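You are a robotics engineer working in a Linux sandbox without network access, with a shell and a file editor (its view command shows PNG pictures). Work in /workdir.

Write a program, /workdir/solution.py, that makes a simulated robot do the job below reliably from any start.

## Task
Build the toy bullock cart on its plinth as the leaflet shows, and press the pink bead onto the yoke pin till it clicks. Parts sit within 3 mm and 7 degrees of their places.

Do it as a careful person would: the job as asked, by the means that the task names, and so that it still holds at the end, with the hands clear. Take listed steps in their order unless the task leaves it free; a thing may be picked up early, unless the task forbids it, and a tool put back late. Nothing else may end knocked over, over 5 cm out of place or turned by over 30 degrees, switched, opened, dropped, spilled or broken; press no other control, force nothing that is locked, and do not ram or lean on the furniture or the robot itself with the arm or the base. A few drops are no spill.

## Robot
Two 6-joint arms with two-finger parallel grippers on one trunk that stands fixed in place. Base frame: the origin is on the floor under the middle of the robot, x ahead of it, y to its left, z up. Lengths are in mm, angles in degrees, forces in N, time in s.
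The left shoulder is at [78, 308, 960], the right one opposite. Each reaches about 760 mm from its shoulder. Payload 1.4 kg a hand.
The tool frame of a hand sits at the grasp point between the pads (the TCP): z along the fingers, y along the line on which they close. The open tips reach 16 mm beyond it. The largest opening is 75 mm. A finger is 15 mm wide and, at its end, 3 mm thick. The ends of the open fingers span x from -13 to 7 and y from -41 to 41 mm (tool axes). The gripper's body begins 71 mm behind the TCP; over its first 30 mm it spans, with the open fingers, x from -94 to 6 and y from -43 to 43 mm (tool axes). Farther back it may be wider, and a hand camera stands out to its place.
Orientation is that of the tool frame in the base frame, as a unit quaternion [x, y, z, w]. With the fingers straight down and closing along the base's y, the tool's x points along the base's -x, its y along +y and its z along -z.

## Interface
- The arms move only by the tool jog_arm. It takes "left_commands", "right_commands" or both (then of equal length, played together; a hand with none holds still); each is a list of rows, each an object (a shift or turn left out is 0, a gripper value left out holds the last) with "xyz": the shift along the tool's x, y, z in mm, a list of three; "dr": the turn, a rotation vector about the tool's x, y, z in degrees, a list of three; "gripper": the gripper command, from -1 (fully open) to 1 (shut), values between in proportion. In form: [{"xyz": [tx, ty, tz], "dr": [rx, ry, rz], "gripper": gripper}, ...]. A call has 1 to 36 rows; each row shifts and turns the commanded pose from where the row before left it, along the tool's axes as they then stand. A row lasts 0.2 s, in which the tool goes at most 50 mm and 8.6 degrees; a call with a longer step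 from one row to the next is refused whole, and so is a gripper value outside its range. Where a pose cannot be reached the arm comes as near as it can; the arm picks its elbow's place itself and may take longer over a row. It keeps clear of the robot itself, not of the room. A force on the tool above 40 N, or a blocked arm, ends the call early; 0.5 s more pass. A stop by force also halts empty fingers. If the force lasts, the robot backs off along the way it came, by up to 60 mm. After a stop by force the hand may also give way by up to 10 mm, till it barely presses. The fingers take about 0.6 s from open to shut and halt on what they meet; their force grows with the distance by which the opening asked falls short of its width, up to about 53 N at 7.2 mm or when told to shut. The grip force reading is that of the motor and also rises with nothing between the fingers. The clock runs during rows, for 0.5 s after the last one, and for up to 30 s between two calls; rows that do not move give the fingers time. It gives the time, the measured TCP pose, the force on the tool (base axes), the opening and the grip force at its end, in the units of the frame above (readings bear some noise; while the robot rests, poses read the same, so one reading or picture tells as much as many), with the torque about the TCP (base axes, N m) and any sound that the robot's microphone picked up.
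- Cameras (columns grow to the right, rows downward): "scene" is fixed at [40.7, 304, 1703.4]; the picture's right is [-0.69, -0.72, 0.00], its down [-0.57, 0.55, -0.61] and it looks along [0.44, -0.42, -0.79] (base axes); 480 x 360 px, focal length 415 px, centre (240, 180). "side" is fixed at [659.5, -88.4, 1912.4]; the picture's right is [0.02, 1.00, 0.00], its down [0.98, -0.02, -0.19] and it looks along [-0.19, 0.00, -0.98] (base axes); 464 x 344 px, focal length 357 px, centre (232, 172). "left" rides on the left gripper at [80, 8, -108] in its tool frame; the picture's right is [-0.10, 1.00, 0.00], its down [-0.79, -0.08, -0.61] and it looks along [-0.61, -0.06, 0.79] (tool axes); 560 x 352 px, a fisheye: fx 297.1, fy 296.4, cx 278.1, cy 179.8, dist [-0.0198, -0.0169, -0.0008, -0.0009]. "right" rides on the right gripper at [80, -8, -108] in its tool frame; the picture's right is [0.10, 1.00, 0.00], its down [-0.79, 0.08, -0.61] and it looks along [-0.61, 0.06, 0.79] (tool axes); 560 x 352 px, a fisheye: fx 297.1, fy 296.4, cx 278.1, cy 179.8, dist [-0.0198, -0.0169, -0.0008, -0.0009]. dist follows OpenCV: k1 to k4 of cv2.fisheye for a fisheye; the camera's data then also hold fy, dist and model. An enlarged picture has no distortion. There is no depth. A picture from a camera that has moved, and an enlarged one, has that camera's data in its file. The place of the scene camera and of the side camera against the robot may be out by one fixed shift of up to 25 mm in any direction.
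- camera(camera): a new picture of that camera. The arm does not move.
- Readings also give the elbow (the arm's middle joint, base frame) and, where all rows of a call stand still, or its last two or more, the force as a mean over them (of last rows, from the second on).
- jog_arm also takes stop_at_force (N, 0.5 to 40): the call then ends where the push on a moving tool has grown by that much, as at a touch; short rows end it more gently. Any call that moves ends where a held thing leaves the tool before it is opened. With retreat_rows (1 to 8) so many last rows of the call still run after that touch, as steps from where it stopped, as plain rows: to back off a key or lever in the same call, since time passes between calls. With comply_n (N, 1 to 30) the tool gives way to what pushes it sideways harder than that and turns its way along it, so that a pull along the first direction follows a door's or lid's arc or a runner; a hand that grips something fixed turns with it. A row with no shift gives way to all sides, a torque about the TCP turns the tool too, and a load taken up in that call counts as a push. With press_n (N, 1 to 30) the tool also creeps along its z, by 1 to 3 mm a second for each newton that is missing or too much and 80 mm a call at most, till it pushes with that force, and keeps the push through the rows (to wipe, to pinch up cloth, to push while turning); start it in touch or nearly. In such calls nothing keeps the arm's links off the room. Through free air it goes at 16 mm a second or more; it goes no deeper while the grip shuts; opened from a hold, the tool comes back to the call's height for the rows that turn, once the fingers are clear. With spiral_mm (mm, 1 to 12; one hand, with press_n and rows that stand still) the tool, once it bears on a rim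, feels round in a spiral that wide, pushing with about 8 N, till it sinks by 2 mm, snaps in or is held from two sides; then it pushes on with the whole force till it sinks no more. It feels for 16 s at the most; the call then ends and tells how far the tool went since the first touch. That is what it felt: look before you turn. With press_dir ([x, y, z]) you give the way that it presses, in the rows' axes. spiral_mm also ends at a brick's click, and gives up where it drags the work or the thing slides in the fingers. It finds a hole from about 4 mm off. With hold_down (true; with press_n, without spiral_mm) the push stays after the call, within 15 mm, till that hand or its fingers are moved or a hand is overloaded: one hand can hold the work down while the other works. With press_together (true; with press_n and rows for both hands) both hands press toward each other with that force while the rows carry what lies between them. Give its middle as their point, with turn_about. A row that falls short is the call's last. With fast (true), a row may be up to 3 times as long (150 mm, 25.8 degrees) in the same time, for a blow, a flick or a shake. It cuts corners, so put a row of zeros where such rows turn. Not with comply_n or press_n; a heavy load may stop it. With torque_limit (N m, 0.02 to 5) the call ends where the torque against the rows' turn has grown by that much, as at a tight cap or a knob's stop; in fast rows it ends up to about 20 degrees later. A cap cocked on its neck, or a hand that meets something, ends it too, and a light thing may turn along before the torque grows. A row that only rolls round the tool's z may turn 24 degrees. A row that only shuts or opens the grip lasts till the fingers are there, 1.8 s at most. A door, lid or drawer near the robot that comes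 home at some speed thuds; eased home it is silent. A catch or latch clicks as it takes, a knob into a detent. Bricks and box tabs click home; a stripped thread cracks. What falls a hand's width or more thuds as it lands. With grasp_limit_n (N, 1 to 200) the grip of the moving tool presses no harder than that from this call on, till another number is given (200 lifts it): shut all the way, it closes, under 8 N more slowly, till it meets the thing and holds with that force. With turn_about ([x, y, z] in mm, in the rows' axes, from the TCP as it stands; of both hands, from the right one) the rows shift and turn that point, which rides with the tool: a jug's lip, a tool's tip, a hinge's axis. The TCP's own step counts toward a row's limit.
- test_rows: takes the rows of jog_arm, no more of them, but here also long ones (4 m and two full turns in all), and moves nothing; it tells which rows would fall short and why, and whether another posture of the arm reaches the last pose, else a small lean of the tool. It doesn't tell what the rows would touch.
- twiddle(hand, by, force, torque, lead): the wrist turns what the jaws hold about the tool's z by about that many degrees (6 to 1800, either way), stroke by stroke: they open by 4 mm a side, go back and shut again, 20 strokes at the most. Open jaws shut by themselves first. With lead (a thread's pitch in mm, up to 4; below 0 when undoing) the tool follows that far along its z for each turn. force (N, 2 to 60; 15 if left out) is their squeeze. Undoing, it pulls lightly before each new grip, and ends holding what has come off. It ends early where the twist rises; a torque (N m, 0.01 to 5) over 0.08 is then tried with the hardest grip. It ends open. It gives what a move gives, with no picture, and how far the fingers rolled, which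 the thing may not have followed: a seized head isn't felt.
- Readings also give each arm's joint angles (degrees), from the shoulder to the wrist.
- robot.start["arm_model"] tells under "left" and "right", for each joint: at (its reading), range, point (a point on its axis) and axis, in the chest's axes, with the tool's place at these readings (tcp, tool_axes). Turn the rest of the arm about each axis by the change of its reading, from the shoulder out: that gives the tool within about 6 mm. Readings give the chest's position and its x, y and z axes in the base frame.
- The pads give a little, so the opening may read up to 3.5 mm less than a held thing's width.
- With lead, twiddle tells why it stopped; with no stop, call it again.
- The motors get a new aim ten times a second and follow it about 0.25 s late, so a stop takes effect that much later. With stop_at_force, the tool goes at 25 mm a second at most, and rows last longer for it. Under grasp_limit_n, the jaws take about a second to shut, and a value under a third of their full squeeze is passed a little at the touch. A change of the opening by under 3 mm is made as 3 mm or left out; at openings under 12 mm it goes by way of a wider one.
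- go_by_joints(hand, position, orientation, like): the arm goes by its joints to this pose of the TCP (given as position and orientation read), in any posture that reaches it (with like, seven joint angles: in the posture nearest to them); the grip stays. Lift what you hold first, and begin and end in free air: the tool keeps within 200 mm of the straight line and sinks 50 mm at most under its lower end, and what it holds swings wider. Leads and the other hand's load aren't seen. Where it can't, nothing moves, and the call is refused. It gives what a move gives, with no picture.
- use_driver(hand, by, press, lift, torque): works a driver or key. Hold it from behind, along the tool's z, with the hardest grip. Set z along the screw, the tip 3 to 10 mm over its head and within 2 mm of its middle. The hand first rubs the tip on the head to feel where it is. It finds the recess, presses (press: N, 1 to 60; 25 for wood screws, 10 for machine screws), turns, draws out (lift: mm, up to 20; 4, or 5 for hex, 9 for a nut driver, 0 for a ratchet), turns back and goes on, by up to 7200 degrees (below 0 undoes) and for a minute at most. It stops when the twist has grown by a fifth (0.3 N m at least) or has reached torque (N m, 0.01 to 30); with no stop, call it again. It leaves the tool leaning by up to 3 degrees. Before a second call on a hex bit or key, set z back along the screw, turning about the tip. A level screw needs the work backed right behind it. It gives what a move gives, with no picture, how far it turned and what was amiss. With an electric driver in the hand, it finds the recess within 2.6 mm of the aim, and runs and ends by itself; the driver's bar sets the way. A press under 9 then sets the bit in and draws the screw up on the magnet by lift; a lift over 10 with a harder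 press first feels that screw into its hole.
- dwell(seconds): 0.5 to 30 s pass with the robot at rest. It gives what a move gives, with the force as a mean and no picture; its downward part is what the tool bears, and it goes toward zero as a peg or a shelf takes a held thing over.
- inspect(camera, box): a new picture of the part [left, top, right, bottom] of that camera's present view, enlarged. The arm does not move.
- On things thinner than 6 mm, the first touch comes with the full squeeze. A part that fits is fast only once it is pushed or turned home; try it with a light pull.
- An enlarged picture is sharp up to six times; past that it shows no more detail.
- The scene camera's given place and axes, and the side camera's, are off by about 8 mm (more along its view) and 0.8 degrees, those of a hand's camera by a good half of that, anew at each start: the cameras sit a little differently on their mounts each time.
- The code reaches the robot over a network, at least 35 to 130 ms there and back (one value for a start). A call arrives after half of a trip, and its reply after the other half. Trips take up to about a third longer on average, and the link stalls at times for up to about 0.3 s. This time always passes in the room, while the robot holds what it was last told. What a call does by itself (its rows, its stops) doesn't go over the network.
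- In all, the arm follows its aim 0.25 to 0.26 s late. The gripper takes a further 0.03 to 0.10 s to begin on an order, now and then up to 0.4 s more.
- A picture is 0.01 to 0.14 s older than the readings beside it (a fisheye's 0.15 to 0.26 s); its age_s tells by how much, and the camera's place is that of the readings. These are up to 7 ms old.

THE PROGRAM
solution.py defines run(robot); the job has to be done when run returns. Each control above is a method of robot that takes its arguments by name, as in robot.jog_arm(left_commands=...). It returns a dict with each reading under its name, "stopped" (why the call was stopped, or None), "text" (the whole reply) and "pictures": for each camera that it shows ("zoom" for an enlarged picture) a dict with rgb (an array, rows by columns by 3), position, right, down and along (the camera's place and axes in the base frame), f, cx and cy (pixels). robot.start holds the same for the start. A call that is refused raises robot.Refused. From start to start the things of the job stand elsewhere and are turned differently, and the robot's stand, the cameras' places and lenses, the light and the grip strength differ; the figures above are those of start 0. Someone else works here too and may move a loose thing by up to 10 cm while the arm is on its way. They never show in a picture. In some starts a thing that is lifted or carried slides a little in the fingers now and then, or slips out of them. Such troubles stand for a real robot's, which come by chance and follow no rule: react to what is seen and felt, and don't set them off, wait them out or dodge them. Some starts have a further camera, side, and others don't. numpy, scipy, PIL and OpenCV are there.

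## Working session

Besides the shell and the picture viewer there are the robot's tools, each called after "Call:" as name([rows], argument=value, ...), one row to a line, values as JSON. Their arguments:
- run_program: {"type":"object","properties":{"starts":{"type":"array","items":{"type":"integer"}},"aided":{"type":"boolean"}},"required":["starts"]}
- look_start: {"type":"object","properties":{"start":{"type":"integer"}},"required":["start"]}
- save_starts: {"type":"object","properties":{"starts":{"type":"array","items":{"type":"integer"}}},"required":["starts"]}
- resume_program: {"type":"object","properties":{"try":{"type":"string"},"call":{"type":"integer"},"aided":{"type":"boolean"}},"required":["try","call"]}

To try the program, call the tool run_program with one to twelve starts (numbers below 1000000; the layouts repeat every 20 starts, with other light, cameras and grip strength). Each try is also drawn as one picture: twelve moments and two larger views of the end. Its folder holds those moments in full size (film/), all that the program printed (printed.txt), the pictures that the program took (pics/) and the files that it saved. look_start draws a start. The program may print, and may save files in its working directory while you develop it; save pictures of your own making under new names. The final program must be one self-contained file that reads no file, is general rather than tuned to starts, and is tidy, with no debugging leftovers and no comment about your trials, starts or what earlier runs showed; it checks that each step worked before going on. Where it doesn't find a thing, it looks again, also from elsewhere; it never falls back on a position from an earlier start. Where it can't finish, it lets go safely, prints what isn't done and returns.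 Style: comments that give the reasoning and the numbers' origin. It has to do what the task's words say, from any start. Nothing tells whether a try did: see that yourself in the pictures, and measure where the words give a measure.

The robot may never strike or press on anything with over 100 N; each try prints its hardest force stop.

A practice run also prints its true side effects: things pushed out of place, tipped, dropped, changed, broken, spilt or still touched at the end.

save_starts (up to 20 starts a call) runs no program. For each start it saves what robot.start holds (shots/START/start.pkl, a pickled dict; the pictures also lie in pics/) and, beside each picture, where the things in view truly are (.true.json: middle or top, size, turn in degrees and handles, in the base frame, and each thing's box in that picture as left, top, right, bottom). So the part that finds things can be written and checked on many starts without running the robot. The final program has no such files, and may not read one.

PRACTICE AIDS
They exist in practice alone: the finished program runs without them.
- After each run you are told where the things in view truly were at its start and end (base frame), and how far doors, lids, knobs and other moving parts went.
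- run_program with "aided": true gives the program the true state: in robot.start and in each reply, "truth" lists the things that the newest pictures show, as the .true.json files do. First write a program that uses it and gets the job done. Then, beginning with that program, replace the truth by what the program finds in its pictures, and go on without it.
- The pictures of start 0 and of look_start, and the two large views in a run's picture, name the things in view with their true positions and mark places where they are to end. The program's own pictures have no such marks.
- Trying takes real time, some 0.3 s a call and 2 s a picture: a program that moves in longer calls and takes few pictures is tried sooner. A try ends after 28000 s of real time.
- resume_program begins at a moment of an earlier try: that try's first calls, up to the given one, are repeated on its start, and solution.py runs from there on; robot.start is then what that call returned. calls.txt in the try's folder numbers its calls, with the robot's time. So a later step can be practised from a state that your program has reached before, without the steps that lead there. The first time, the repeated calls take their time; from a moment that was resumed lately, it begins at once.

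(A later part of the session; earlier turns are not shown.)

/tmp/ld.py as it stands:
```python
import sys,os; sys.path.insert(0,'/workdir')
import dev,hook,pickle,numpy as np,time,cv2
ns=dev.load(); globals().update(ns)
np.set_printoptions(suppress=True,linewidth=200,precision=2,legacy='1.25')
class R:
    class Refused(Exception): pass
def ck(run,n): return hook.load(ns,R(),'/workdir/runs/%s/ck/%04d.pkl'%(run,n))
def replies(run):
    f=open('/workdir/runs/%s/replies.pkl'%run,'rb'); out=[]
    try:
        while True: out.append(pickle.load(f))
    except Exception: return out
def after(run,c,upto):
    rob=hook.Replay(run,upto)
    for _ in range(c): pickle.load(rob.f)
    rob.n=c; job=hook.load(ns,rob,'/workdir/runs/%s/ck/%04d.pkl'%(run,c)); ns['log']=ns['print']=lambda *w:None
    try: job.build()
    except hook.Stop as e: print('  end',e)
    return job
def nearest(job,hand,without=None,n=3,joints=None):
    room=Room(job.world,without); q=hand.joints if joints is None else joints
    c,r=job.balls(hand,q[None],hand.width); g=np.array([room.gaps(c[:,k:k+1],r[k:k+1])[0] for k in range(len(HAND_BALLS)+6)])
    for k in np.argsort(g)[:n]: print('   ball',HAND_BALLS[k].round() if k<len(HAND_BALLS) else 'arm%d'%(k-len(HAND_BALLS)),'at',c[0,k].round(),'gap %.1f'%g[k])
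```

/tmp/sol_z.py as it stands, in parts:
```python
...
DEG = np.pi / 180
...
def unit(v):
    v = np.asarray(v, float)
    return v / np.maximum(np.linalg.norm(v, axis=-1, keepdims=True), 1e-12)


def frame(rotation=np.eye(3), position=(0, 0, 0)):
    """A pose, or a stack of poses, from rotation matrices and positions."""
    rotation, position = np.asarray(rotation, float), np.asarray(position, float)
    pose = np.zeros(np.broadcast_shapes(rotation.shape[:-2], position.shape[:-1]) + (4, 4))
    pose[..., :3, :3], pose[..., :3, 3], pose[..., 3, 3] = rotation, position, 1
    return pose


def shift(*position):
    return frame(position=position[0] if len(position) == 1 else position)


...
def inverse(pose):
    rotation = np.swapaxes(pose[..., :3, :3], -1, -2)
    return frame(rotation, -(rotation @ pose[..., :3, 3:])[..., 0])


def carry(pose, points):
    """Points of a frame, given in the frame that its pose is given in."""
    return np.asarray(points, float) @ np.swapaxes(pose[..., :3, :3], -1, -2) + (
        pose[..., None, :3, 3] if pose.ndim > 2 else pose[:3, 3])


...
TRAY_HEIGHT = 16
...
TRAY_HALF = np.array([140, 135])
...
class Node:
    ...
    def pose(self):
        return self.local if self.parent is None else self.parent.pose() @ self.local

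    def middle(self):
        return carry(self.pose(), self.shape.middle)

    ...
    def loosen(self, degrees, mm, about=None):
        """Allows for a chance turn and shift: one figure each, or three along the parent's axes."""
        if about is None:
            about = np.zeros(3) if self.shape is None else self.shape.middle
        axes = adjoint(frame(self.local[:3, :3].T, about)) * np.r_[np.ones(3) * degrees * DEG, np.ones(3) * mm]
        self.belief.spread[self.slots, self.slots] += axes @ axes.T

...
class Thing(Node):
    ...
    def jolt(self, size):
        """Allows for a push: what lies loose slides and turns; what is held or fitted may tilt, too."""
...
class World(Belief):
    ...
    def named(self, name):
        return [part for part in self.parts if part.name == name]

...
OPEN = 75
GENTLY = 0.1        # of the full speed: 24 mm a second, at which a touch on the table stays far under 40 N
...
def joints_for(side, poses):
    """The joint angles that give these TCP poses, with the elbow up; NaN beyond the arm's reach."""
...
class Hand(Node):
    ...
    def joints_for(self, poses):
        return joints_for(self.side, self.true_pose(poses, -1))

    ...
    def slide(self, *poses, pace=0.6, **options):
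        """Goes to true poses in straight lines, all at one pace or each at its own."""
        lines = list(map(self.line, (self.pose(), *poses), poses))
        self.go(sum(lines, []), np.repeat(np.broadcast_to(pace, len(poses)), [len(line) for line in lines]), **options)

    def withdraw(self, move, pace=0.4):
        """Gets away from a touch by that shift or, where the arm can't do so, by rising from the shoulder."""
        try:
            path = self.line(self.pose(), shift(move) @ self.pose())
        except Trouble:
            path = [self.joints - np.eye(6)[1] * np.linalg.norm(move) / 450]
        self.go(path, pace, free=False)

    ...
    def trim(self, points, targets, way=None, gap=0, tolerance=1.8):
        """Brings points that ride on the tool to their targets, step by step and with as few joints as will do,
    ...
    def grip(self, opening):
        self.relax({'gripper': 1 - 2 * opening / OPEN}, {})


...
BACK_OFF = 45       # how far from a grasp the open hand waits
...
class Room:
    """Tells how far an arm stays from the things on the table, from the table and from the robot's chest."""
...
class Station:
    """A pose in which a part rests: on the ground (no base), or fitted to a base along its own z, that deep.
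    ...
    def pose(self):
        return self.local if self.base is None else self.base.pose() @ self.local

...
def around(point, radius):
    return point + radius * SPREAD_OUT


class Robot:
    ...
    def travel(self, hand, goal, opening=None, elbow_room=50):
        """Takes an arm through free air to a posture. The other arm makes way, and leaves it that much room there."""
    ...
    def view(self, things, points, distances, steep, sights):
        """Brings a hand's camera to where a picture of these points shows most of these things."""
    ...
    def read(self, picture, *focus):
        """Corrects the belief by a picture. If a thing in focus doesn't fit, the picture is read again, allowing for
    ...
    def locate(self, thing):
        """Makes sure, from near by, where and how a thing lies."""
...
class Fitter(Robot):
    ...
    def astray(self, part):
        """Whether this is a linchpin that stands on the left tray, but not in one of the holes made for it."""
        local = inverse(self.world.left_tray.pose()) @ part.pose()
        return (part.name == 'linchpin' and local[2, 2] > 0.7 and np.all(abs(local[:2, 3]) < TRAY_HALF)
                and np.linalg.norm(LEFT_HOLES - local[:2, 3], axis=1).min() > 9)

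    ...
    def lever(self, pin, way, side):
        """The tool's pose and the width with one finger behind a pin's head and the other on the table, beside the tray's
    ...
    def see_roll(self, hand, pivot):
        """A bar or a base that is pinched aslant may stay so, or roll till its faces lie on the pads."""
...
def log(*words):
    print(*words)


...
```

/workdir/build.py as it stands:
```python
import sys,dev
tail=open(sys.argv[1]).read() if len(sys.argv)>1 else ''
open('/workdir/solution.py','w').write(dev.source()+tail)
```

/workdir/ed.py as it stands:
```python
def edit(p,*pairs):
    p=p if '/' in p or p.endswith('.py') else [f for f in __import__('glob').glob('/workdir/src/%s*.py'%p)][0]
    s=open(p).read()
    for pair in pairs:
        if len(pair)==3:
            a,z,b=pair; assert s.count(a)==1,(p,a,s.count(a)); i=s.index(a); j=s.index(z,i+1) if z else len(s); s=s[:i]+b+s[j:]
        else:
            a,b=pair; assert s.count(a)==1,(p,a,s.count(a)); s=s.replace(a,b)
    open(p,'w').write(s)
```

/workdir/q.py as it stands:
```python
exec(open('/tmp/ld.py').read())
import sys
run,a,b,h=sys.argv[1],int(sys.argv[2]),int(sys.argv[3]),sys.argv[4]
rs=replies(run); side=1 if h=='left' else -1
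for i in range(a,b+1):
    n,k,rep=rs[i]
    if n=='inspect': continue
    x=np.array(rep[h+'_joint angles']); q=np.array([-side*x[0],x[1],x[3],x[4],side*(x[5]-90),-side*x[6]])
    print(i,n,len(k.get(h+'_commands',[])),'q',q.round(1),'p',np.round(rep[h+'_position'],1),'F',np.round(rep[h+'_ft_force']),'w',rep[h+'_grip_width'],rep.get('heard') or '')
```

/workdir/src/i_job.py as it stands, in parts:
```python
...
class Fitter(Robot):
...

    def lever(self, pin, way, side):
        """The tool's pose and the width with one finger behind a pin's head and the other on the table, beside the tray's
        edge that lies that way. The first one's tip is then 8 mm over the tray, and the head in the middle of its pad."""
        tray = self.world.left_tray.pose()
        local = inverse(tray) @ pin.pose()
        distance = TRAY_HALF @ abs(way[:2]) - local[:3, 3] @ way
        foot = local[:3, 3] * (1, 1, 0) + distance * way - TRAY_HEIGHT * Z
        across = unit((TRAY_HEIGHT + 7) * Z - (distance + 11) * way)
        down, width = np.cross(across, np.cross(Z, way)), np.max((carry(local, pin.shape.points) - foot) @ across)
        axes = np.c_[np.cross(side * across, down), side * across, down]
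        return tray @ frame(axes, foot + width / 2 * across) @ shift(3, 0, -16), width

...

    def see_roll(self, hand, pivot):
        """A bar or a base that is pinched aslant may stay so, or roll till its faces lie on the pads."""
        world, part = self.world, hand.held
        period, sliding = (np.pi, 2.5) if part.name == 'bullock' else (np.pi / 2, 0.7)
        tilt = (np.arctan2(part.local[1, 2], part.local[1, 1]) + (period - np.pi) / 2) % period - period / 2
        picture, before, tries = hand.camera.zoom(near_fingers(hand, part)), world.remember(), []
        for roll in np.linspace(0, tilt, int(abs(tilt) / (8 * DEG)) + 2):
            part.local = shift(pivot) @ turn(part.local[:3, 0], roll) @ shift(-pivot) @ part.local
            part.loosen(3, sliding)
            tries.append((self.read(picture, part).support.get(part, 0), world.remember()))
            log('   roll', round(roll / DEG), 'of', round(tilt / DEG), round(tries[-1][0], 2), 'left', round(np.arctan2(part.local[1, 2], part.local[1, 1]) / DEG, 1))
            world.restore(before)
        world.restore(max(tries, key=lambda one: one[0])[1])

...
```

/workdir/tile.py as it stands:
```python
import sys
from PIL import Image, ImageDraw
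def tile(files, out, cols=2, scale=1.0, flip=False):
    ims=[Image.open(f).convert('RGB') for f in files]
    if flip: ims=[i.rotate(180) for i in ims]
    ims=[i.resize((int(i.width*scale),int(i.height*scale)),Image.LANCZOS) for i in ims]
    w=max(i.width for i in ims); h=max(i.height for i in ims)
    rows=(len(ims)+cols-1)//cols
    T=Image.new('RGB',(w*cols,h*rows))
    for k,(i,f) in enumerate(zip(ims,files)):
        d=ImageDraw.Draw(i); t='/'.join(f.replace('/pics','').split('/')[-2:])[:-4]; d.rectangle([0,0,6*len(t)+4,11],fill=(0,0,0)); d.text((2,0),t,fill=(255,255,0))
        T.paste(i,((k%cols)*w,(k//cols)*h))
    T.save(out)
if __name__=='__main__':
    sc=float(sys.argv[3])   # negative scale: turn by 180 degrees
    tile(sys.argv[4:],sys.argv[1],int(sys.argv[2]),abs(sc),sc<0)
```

```bash
cd /workdir && grep -v " led " runs/040_start81/log.txt | cut -c1-200 | sed -n 4,75p; python q.py 040_start81 13 46 left;  python tile.py v/t.png 4 0.48 $(ls runs/040_start81/o/03[0-4]*.jpg | sed -n 2,17p)
```

```text
[270 499/1]    tightness [0.3]
[270 499/1] pick linchpin left cost 2.6 direct w 11.8 at [454. 196. 779.] z [-0.04  0.01 -1.  ] grasp [ 1. -0. 20.] q [-16.  49.  80.  50.   2.  -7.]
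[270 499/1]    opening 11.999999999999996 [ 0.07 -0.25 -0.33 -0.4 ]
[272 504/7]     look left j0 linch 0.82
[274 506/10]     look left j0 linch 0.80
[274 506/10]       trim [[-6.2, 3.1, -4.0]] [ 0.    0.    1.22 -0.15  0.43  0.  ] False
[275 508/12]       trim [[-1.9, 1.7, -1.2]] [0.   0.   0.37 0.   0.37 0.02] False
[276 509/13]       trim [[-3.0, 1.4, -2.2]] [ 0.    0.    0.66 -0.2   0.    0.66] False
[277 510/14]       trim [[-1.8, 0.3, -1.2]] [-0.03  0.05  0.27  0.    0.    0.  ] False
[279 513/16]       trim [[-0.4, -0.4, -1.5]] [ 0.   -0.69  0.    0.    0.    0.  ] False
[280 514/18]       trim [[0.0, -0.5, -1.5]] [ 0.   -0.71  0.    0.    0.    0.  ] False
[281 515/19]       trim [[-2.7, 0.2, -5.3]] [ 0. -0.  0.  0.  0.  0.] True
[284 518/22]     look left j0 linch 0.79
[284 518/22]       trim [[0.3, -0.7, 0.2]] [0. 0. 0. 0. 0. 0.] True
[284 518/22]   grasp error [-0.4 -0.7 -0.2] [0.4 0.5 0.1]
[285 520/25]   width 11.5
[288 524/32] TROUBLE the linchpin slipped out of the left hand
[292 530/46]     look right j0 bed 0.76 wheel 0.75 wheel 0.75 plint 0.66 bullo 0.79 bullo 0.79
[292 530/46] CHECKPOINT 292 5
[294 533/52]     look left j0 linch 0.37
[294 533/53]     find linchpin True (array([426., 200., 759.]), array([-0.04, -0.  ,  1.  ])) ['330 0.80 72']
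[296 537/58]     look left j0 tray 0.82 linch 0.80
[296 537/58]    prise [[20.4, 21.2, 20.2, inf, inf, inf, inf, inf], [inf, inf, inf, inf, inf, inf, inf, inf]] [ 53.  53.  58.  58. 233. 233. 248. 248.]
[298 538/62]     look left j0 tray 0.83 linch 0.75
[300 540/65]     look left j0 tray 0.81 linch 0.64
[302 542/70]     look left j0 tray 0.83 linch 0.64
[302 542/70]       trim [[-3.1, 2.3, -1.6]] [0.   0.02 0.63 0.   0.23 0.  ] False
[303 544/71]       trim [[1.6, -1.3, 0.4]] [ 0.    0.03 -0.33  0.    0.   -0.6 ] False
[304 545/73]       trim [[-1.8, 1.0, 0.2]] [0.02 0.   0.   0.49 0.   0.  ] False
[305 547/75]       trim [[-1.0, -0.1, -0.2]] [0. 0. 0. 0. 0. 0.] True
[308 550/80]     look left j0 tray 0.79 linch 0.65
[310 552/85]     look left j0 tray 0.81 linch 0.70
[312 559/100]     look left j0 tray 0.81 linch 0.70
[314 565/112]     look left j0 tray 0.78 linch 0.73
[315 568/117] TROUBLE a move of the left arm ended early: stopped in row 2 (left hand): the force on the tool passed its limit at 40 N (the readings are from after the stop); the commanded pose is now
[320 580/135]     look left j0 bed 0.70 wheel 0.74 wheel 0.76 plint 0.68 bullo 0.81 bullo 0.78
[320 580/135] CHECKPOINT 320 5
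[322 585/142]     look left j0 
[322 585/142]     find linchpin True (array([423., 202., 759.]), array([0.02, 0.01, 1.  ])) ['338 0.78 61', '333 0.64 27']
[324 588/147]     look left j0 tray 0.79 linch 0.79
[324 588/147]    prise [[21.3, 21.9, 20.7, inf, inf, inf, inf, inf], [inf, inf, inf, inf, inf, inf, inf, inf]] [ 54.  54.  59.  59. 233. 233. 249. 249.]
[326 590/150]     look left j0 tray 0.82 linch 0.73
[328 592/154]     look left j0 tray 0.81 linch 0.72
[330 593/157]     look left j0 tray 0.82 linch 0.66
[330 593/157]       trim [[0.4, 3.6, -2.2]] [ 0.    0.    0.77 -0.79  1.19  0.  ] False
[331 595/159]       trim [[2.2, 2.5, 1.0]] [ 0.    0.    0.   -0.14  1.18  0.  ] False
[332 596/160]       trim [[0.8, 1.1, 0.5]] [ 0.    0.   -0.04  0.    0.45  0.19] False
[333 598/161]       trim [[-0.0, -0.5, -0.0]] [0. 0. 0. 0. 0. 0.] True
[336 601/166]     look left j0 tray 0.82 linch 0.64
[338 602/170]     look left j0 tray 0.77 linch 0.68
[340 605/175]     look left j0 tray 0.79 linch 0.69
[341 607/178] TROUBLE a move of the left arm ended early: stopped in row 2 (left hand): the force on the tool passed its limit at 40 N (the readings are from after the stop); the commanded pose is now
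[341 607/178] TROUBLE giving up on linchpin
[343 610/183] CHECKPOINT 343 5
[345 615/191]     look left j0 bed 0.71 wheel 0.75 wheel 0.77 plint 0.71 bullo 0.81 bullo 0.80
[346 622/197] DONE
13 jog_arm 2 q [-16.2  49.9  80.6  51.    1.7  -5.6] p [441.8 189.6 778.1] F [-2.  0.  2.] w 38.1 
15 jog_arm 3 q [-16.2  49.8  80.5  50.8   1.8  -6.7] p [442.8 188.8 778.2] F [-1.  2. -0.] w 11.5 
16 jog_arm 6 q [-16.2  47.9  77.9  55.6   1.7  -6.8] p [443.9 187.9 802.7] F [-0.  1. -8.] w 10.8 
17 jog_arm 5 q [-16.3  48.1  78.4  54.2   1.9  -6.8] p [446.4 187.5 798.9] F [-0. -0.  2.] w 0.0 
18 dwell 0 q [-16.3  48.1  78.3  54.2   1.9  -6.8] p [446.8 187.1 799.3] F [-1.  1.  0.] w 0.0 
19 jog_arm 3 q [-16.3  48.1  78.3  54.2   1.9  -6.8] p [447.  187.4 799.3] F [1. 0. 0.] w 13.0 
20 jog_arm 7 q [-16.3  45.1  73.5  62.8   1.9  -6.7] p [445.3 187.4 842.6] F [-0.  1. -3.] w 13.0 
21 jog_arm 0 q [-16.3  45.1  73.4  62.8   1.9  -6.7] p [445.5 187.3 843.1] F [-0. -0. -3.] w 13.0 
23 jog_arm 2 q [-16.1  46.5  74.4  57.8   0.5  -4. ] p [457.3 183.7 825.7] F [ 0. -1.  2.] w 74.7 
25 jog_arm 4 q [-22.5  39.4  81.9  60.8  11.3 -11.4] p [416.8 177.9 851. ] F [ 2. -1. -0.] w 74.7 
27 jog_arm 4 q [-27.9  51.9  72.4  66.1  20.7 -27.2] p [416.7 156.1 809. ] F [-4.  2.  2.] w 71.9 
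29 jog_arm 4 q [-27.7  52.3  76.8  60.6  21.5 -27.3] p [414.5 161.2 787.1] F [ 0. -1.  1.] w 71.9 
31 jog_arm 5 q [-27.3  53.1  78.   57.8  21.9 -26.8] p [417.3 164.5 775.9] F [ 1. -1.  2.] w 71.9 
33 jog_arm 4 q [-27.3  53.   79.1  57.7  22.3 -26.9] p [413.1 168.1 773.8] F [-1.  1. -0.] w 71.9 
34 jog_arm 4 q [-27.3  53.2  78.4  57.6  22.3 -27.6] p [416.7 166.  774.3] F [ 3. -1.  0.] w 71.9 
35 jog_arm 4 q [-27.2  53.2  78.4  57.9  22.3 -27.6] p [415.7 166.7 774.6] F [ 0. -0. -1.] w 71.9 
36 jog_arm 3 q [-27.2  53.2  78.4  57.9  22.3 -27.6] p [415.9 167.  774.7] F [ 1. -2. -1.] w 63.9 
37 jog_arm 5 q [-26.8  53.3  79.1  56.2  21.8 -26.2] p [417.5 168.  769.6] F [-1. -1.  6.] w 63.5 
39 jog_arm 2 q [-26.5  53.3  79.3  55.8  21.1 -25. ] p [418.2 169.3 768.7] F [ 3. -1.  8.] w 57.4 
41 jog_arm 2 q [-26.4  53.   79.1  56.3  20.6 -24.8] p [417.2 168.7 771. ] F [ 2. -2.  7.] w 55.5 
43 jog_arm 2 q [-26.4  52.6  78.7  57.4  20.5 -25.1] p [416.8 168.1 776. ] F [ 1. -4. 11.] w 53.0 
45 jog_arm 2 q [-26.7  52.1  78.6  58.7  22.5 -25.1] p [416.3 172.5 782.7] F [ 0. -1.  1.] w 39.7 
46 jog_arm 3 q [-26.7  52.   78.6  59.1  23.2 -25. ] p [416.4 175.4 784.6] F [ 2. -2.  1.] w 48.7 
```

View /workdir/v/t.png

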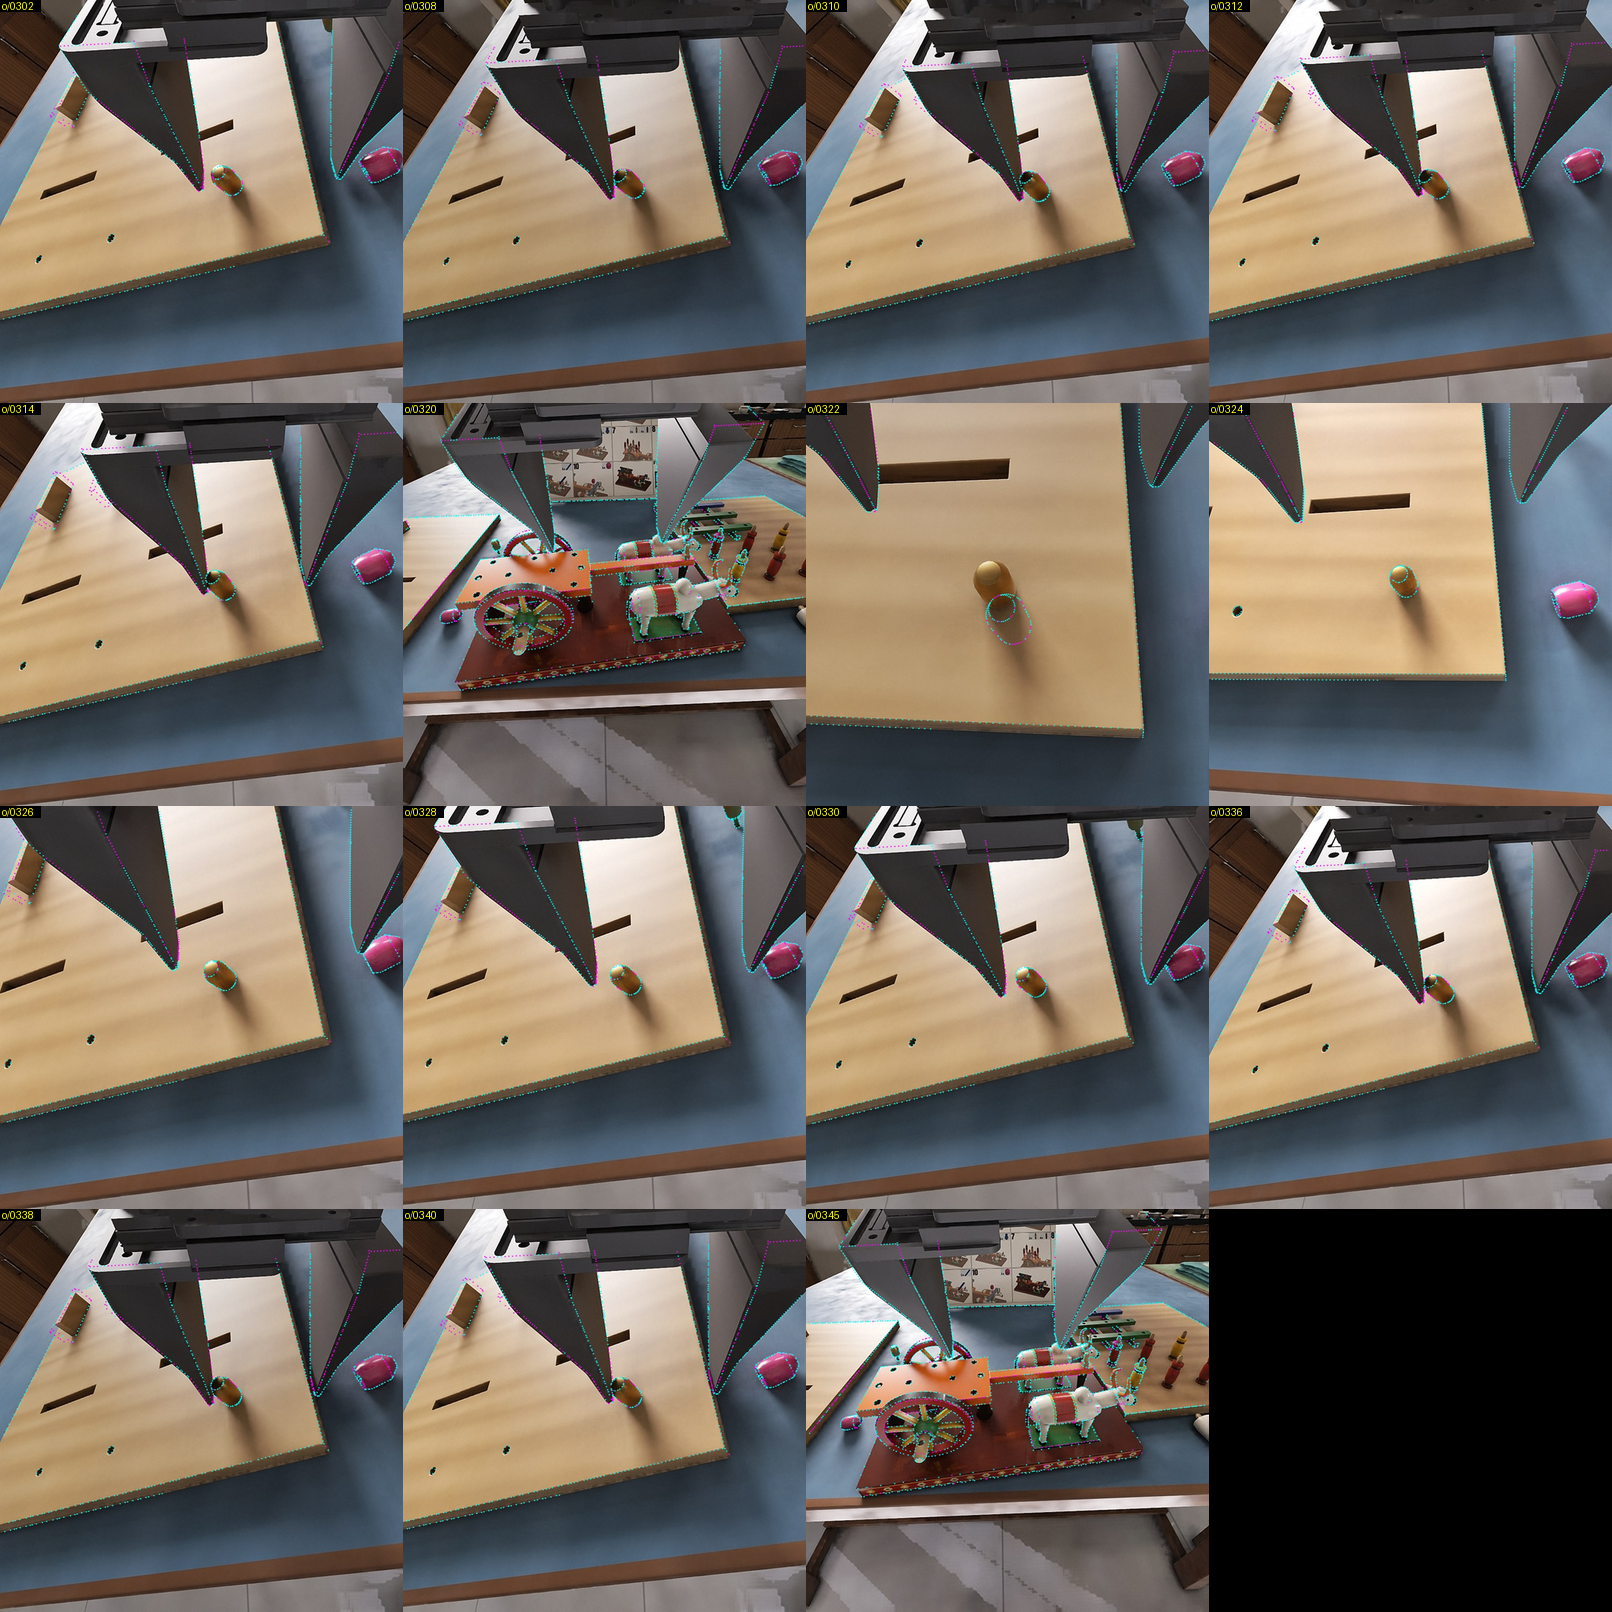

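```bash
cd /workdir && cat > /tmp/e41.py <<'EOF'
import sys; sys.path.insert(0,'/workdir')
from ed import edit
edit('i', ("    def lever(self, pin, way, side):", "    def see_roll(self, hand, pivot):", '''    def levers(self, pin):
        """Both poses of the tool, and the width, with one finger behind a pin's head and the other on the table before
        the tray. The first one's tip is then 7 mm over the tray, and the head in the middle of its pad."""
        tray = self.world.left_tray.pose()
        local = inverse(tray) @ pin.pose()
        foot = np.array([-TRAY_HALF[0], local[1, 3], -TRAY_HEIGHT])
        across = unit((local[0, 3] + 11 - foot[0], 0, TRAY_HEIGHT + 7))
        down, width = np.cross(Y, across), np.max((carry(local, pin.shape.points) - foot) @ across)
        axes = np.array([np.c_[side * Y, side * across, down] for side in (1, -1)])
        return tray @ frame(axes, foot + width / 2 * across) @ shift(3, 0, -16), width

    def prise(self, pin):
        """Frees a pin that sticks. A squeeze against the tray's near edge tips the head over its shoulder, which levers
        the peg out. It gives way like that only along the tray, not across it."""
        tray = self.world.left_tray

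        def look(camera, jolt):
            pin.loosen(4 * jolt, jolt)
            tray.jolt(jolt)
            self.look(camera, around(pin.middle(), 80), pin, tray)

        def tool(gap):
            return self.levers(pin)[0][side] @ shift(-gap * Z)

        for _ in range(3):
            self.locate(pin)
            look(self.view([pin], around(pin.middle(), 80), (220, 300), 65, []) or self.cameras[0], 3)
            tools, width = self.levers(pin)
            opening = min(width + 14, OPEN)
            costs = Room(self.world, pin).costs(self.hands, tools @ shift(-9 * Z), np.full(2, opening), Station(None, pin.pose()), graze=4)
            log('   prise', costs.round(1).tolist(), width, self.astray(pin))
            if not self.astray(pin) or opening < width + 8 or costs.min() == np.inf:
                break
            number, side = np.unravel_index(costs.argmin(), costs.shape)
            hand, pin.checked = self.hands[number], False
            self.travel(hand, hand.joints_for(tool(BACK_OFF)), opening)
            for gap, pace in (22, 0.3), (9, GENTLY):
                look(hand.camera, 0.5)
                hand.slide(tool(gap), pace=pace, free=False)
            look(hand.camera, 0.5)
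            hand.trim(np.zeros((1, 3)), tool(7)[None, :3, 3], tolerance=1.2)
            hand.grip(width + 6)
            hand.slide(tool(-3), pace=GENTLY, free=False)
            look(hand.camera, 0.5)  # DEV
            for squeeze in 3, 8, 13, 18, 23:        # in steps, lest the pin be flung
                hand.grip(max(width - squeeze, 13))
                look(hand.camera, 2)  # DEV
            hand.grip(opening)
            hand.withdraw(-BACK_OFF * hand.pose()[:3, 2])
        pin.stuck = False

'''))
EOF
python /tmp/e41.py; python build.py x4.py && cat > /tmp/t1.py <<'EOF'
exec(open('/tmp/ld.py').read())
job=ck('035_start81',270); w=job.world
pin=[p for p in w.named('linchpin') if p.middle()[2]>758][0]
tools,wd=job.levers(pin)
costs = Room(w, pin).costs(job.hands, tools @ shift(-9 * Z), np.full(2,wd + 14), Station(None, pin.pose()), graze=4)
print(costs,wd)
T=inverse(w.left_tray.pose())
for t in tools:
    print(np.linalg.det(t),(T@t)[:3,2],carry(T@t,np.array([[0,wd/2,16],[0,-wd/2,16]])), carry(inverse(t)@pin.pose(),np.array([0,0,14.])),(job.hands[0].joints_for(t)/DEG))
EOF
python /tmp/t1.py
```

```text
[[1.07 1.97]
 [ inf  inf]] 55.63431971444719
1.0 [ 0.4   0.   -0.92] [[ -89.04  -88.52    6.33]
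 [-140.    -88.52  -16.  ]] [-2.85 22.46  2.33] [-28.94  30.51 126.14   0.32  14.74  61.94]
1.0 [ 0.4   0.   -0.92] [[-140.    -94.52  -16.  ]
 [ -89.04  -94.52    6.33]] [ -3.15 -22.46   2.33] [ -15.48   25.17  135.81   -6.62    9.17 -105.53]
```

Call:
resume_program(try="035_start81", call=270, aided=true)

```text
start 81: the program ran to its end; ended at 696 s after 143 calls; force stops 1, the hardest at 40 N; side effects: none; picture: runs/041_start81/film.png
truly, at the start (base frame, mm): cart plinth middle [547.0, -51.0, 777.0], turned -168.0 degrees; brass linchpin middle [442.0, 191.0, 761.0], turned -16.0 degrees; cart side rail middle [550.0, -269.0, 768.0], turned -85.0 degrees; cart wheel middle [492.0, 226.0, 785.0], turned -86.0 degrees; cart wheel middle [484.0, 351.0, 785.0], turned -86.0 degrees; brass linchpin middle [537.0, 113.0, 755.0], turned -44.0 degrees; cart side rail middle [595.0, -265.0, 768.0], turned -85.0 degrees; red cart stake middle [446.0, -286.0, 777.0], turned 95.0 degrees; wooden bullock middle [702.0, -401.0, 798.0], turned -39.0 degrees; yellow cart stake middle [442.0, -236.0, 777.0], turned 95.0 degrees; red cart stake middle [450.0, -336.0, 777.0], turned 95.0 degrees; red cart stake middle [491.0, -232.0, 777.0], turned 95.0 degrees; cart bed middle [603.0, 296.0, 782.0], turned -86.0 degrees; yellow cart stake middle [500.0, -331.0, 777.0], turned 95.0 degrees; red cart stake middle [496.0, -282.0, 777.0], turned 95.0 degrees; toy milk churn middle [349.0, -358.0, 752.0], turned 55.0 degrees
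truly, at the end (base frame, mm): cart plinth middle [415.0, -64.0, 777.0], turned -85.0 degrees; brass linchpin middle [459.0, 173.0, 762.0], turned -66.0 degrees; cart side rail middle [550.0, -269.0, 768.0], turned -85.0 degrees; cart wheel middle [449.0, 11.0, 799.0], turned 95.0 degrees; cart wheel middle [367.0, 3.0, 799.0], turned 96.0 degrees; brass linchpin middle [537.0, 113.0, 755.0], turned -44.0 degrees; cart side rail middle [595.0, -265.0, 768.0], turned -85.0 degrees; red cart stake middle [446.0, -286.0, 777.0], turned 95.0 degrees; wooden bullock middle [460.0, -140.0, 792.0], turned -84.0 degrees; yellow cart stake middle [442.0, -236.0, 777.0], turned 95.0 degrees; red cart stake middle [450.0, -336.0, 777.0], turned 95.0 degrees; red cart stake middle [491.0, -232.0, 777.0], turned 95.0 degrees; cart bed middle [413.0, -49.0, 812.0], turned -85.0 degrees; yellow cart stake middle [500.0, -331.0, 777.0], turned 95.0 degrees; red cart stake middle [496.0, -282.0, 777.0], turned 95.0 degrees; toy milk churn middle [349.0, -358.0, 752.0], turned 55.0 degrees
288 the linchpin slipped out of the left hand
340 a move of the left arm ended early: stopped in row 1 (left hand): the force on the tool passed its limit at 40 N (the readings are from after the stop); the commanded pose is now the measured one
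407 the fingers do not get round the linchpin
407 giving up on linchpin
DONE fitted 5 calls 413 t 696
```

```bash
cd /workdir && grep -v " led " runs/041_start81/log.txt | cut -c1-200 | sed -n 20,175p | grep -v trim; python q.py 041_start81 30 76 left;  python tile.py v/t.png 5 0.38 $(ls runs/041_start81/o/0[34]*.jpg | sed -n 3,42p)
```

```text
[288 524/29] TROUBLE the linchpin slipped out of the left hand
[292 531/41]     look right j0 bed 0.76 wheel 0.74 wheel 0.76 plint 0.70 bullo 0.78 bullo 0.79
[292 531/41] CHECKPOINT 292 5
[294 534/46]     look left j0 
[294 534/47]     find linchpin True (array([435., 195., 759.]), array([ 0.02, -0.04,  1.  ])) ['314 0.78 55', '278 0.67 38']
[296 537/52]     look left j0 tray 0.85 linch 0.79
[296 537/52]    prise [[1.9, 4.0], [inf, inf]] 53.322163607030916 True
[298 541/58]     look left j0 tray 0.87 linch 0.77
[300 542/62]     look left j0 tray 0.86 linch 0.78
[302 544/65]     look left j0 tray 0.86 linch 0.73
[307 551/73]     look left j0 tray 0.85 linch 0.68
[309 552/76]     look left j0 tray 0.85 linch 0.72
[311 554/81]     look left j0 tray 0.86 linch 0.74
[313 557/86]     look left j0 tray 0.86 linch 0.65
[315 558/90]     look left j0 tray 0.85 linch 0.70
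[317 560/93]     look left j0 tray 0.86 linch 0.76
[321 567/101]     look left j0 
[321 567/102]     find linchpin True (array([444., 187., 760.]), array([-0.09, -0.03,  1.  ])) ['346 0.74 61', '286 0.70 47']
[323 570/106]     look left j0 tray 0.85 linch 0.83
[323 570/106]    prise [[1.2, 4.9], [inf, inf]] 49.850125134474666 True
[325 572/109]     look left j0 tray 0.87 linch 0.80
[327 574/112]     look left j0 tray 0.87 linch 0.77
[329 575/115]     look left j0 tray 0.85 linch 0.73
[335 583/124]     look left j0 tray 0.85 linch 0.69
[337 584/127]     look left j0 tray 0.86 linch 0.71
[339 586/130]     look left j0 tray 0.85 linch 0.68
[340 587/131] TROUBLE a move of the left arm ended early: stopped in row 1 (left hand): the force on the tool passed its limit at 40 N (the readings are from after the stop); the commanded pose is now
[344 593/141]     look right j0 bed 0.76 wheel 0.77 wheel 0.77 plint 0.64 bullo 0.78 bullo 0.78
[344 593/141] CHECKPOINT 344 5
[346 597/148]     look left j0 
[346 597/149]     find linchpin True (array([453., 183., 760.]), array([-0.14, -0.02,  0.99])) ['392 0.77 70', '355 0.78 65']
[348 600/154]     look left j0 tray 0.85 linch 0.83
[348 600/154]    prise [[1.1, 4.8], [inf, inf]] 50.16794670979307 True
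[350 602/158]     look left j0 tray 0.88 linch 0.79
[352 604/161]     look left j0 tray 0.87 linch 0.78
[354 606/164]     look left j0 tray 0.86 linch 0.74
[359 612/171]     look left j0 tray 0.84 linch 0.71
[361 614/174]     look left j0 tray 0.84 linch 0.73
[363 616/178]     look left j0 tray 0.85 linch 0.70
[365 618/183]     look left j0 tray 0.87 linch 0.66
[367 620/187]     look left j0 tray 0.86 linch 0.63
[369 621/190]     look left j0 tray 0.86 linch 0.79
[373 628/199]     look left j0 
[373 628/199]     find linchpin True (array([466., 179., 762.]), array([-0.95, -0.31,  0.01])) ['632 0.67 72', '441 0.63 45']
[375 631/203]     look left j0 tray 0.82 linch 0.75
[375 631/203]    prise [[1.0, 4.4], [inf, inf]] 54.04804649828629 False
[375 631/204]    tightness [1.9]
[375 631/204] pick linchpin left cost 8.3 direct w 11.8 at [453. 176. 775.] z [ 0.59  0.14 -0.79] grasp [ 9. -0. 19.] q [-26.  29. 125.  -8.  24. -30.]
[375 631/204]    opening 11.999999999999996 [1.92 1.85 1.78 1.72]
[377 636/210]     look left j1 linch 0.54
[377 636/212]     find linchpin True (array([465., 176., 758.]), array([-0.95, -0.17,  0.27])) ['264 0.53 16', '290 0.52 15']
[379 641/217]     look left j0 linch 0.54
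[389 654/236]     look left j0 linch 0.49
[397 665/252]     look left j0 linch 0.54
[405 676/267]     look left j0 linch 0.51
[407 679/272] TROUBLE the fingers do not get round the linchpin
[407 679/272] TROUBLE giving up on linchpin
[409 682/277] CHECKPOINT 409 5
[411 685/283]     look right j0 bed 0.77 wheel 0.76 wheel 0.77 plint 0.64 bullo 0.77 bullo 0.79
[413 696/293] DONE
31 jog_arm 5 q [-31.7  25.8 131.    0.3  16.2  60.7] p [404.3 185.4 781.9] F [-2.  3.  2.] w 67.9 
33 jog_arm 4 q [-31.6  26.6 130.7   0.3  16.   60.7] p [404.1 185.5 778.6] F [ 1. -0. -1.] w 67.9 
34 jog_arm 3 q [-31.5  25.5 130.7   0.7  16.   60.7] p [406.3 185.1 784.7] F [-1. -0.  2.] w 67.9 
35 jog_arm 3 q [-31.5  25.4 130.7   0.7  16.   60.7] p [406.2 184.9 784.8] F [1. 0. 0.] w 59.8 
36 jog_arm 5 q [-31.4  27.2 130.7  -0.2  16.1  61. ] p [404.7 187.1 775.8] F [-8.  1. 10.] w 59.8 
38 jog_arm 3 q [-31.5  27.1 130.6  -0.1  16.3  60.9] p [405.1 186.8 776.8] F [-2.  0.  1.] w 51.8 
40 jog_arm 3 q [-31.5  27.  130.7   0.1  16.2  61. ] p [404.6 186.4 776.9] F [-1. -1. -1.] w 45.3 
42 jog_arm 3 q [-31.3  26.4 130.5   0.2  17.4  60.8] p [407.6 189.3 782.3] F [0. 0. 1.] w 40.6 
44 jog_arm 3 q [-31.2  26.4 130.5   0.3  17.2  60.8] p [407.6 189.5 782.2] F [-0. -1.  0.] w 35.6 
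46 jog_arm 3 q [-31.2  26.4 130.5   0.6  17.   60.7] p [406.9 189.8 781.7] F [-1. -0.  0.] w 30.7 
48 jog_arm 3 q [-31.3  26.4 130.5   0.6  17.   60.7] p [406.7 189.4 781.6] F [-1.  0. -0.] w 67.6 
49 jog_arm 7 q [-33.2  16.2 132.5  10.1  17.8  58.8] p [384.3 191.3 821.1] F [ 3. -0. -1.] w 67.6 
50 jog_arm 6 q [-40.1  23.4 130.4   6.1  27.7  76.2] p [399.1 165.  816.3] F [-1.  3.  2.] w 74.7 
52 jog_arm 3 q [-40.9  15.2 130.6  12.1  26.4  75.9] p [393.2 159.9 852.7] F [ 2. -1. -0.] w 74.7 
54 jog_arm 6 q [-34.5  20.4 128.3  10.1  17.4  55.9] p [394.6 172.7 813.9] F [-3.  2.  2.] w 63.5 
56 jog_arm 4 q [-32.9  26.2 127.1   5.3  17.1  57.1] p [407.3 175.3 789.7] F [-4.  1.  2.] w 63.5 
58 jog_arm 5 q [-32.5  28.8 126.6   3.   17.5  57.6] p [412.6 176.7 779.2] F [-3.  2.  2.] w 63.5 
60 jog_arm 4 q [-32.6  29.2 126.5   2.8  18.   57.5] p [412.2 177.3 777.7] F [ 0. -2.  2.] w 63.5 
61 jog_arm 4 q [-32.6  29.2 126.5   2.7  17.9  58.6] p [413.2 177.6 778.1] F [0. 1. 1.] w 63.5 
62 jog_arm 3 q [-32.6  29.2 126.5   2.2  17.9  59.2] p [415.1 176.5 778.7] F [-1.  1.  0.] w 63.5 
63 jog_arm 3 q [-32.6  29.2 126.5   2.2  17.9  59.2] p [415.1 176.6 778.6] F [0. 0. 0.] w 55.8 
64 jog_arm 5 q [-32.4  30.1 125.9   2.6  17.7  58.6] p [415.7 176.9 775. ] F [-9.  1. 10.] w 55.8 
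66 jog_arm 3 q [-32.4  29.9 125.8   2.4  18.5  58.5] p [417.5 177.8 777.4] F [ 1. -2.  3.] w 47.7 
68 jog_arm 3 q [-32.3  29.8 125.8   2.4  19.3  58. ] p [418.5 179.7 779.1] F [-2. -1.  3.] w 43.1 
70 jog_arm 3 q [-32.1  29.7 125.7   2.8  20.1  58. ] p [419.4 183.2 781. ] F [-0.  0.  2.] w 41.9 
71 jog_arm 3 q [-32.2  29.7 125.7   2.8  20.2  58. ] p [419.2 182.5 781. ] F [0. 0. 0.] w 50.8 
72 jog_arm 7 q [-34.7  20.5 127.9  11.4  21.1  55.3] p [395.4 181.6 818.8] F [ 4. -2. -2.] w 50.8 
73 jog_arm 0 q [-34.7  20.4 127.9  11.4  21.2  55.3] p [395.2 181.7 818.8] F [ 3. -1. -2.] w 50.8 
75 jog_arm 6 q [-32.3  22.5 123.4  16.9  12.7  82.2] p [414.3 169.  816.1] F [-4.  2. -0.] w 74.7 
```

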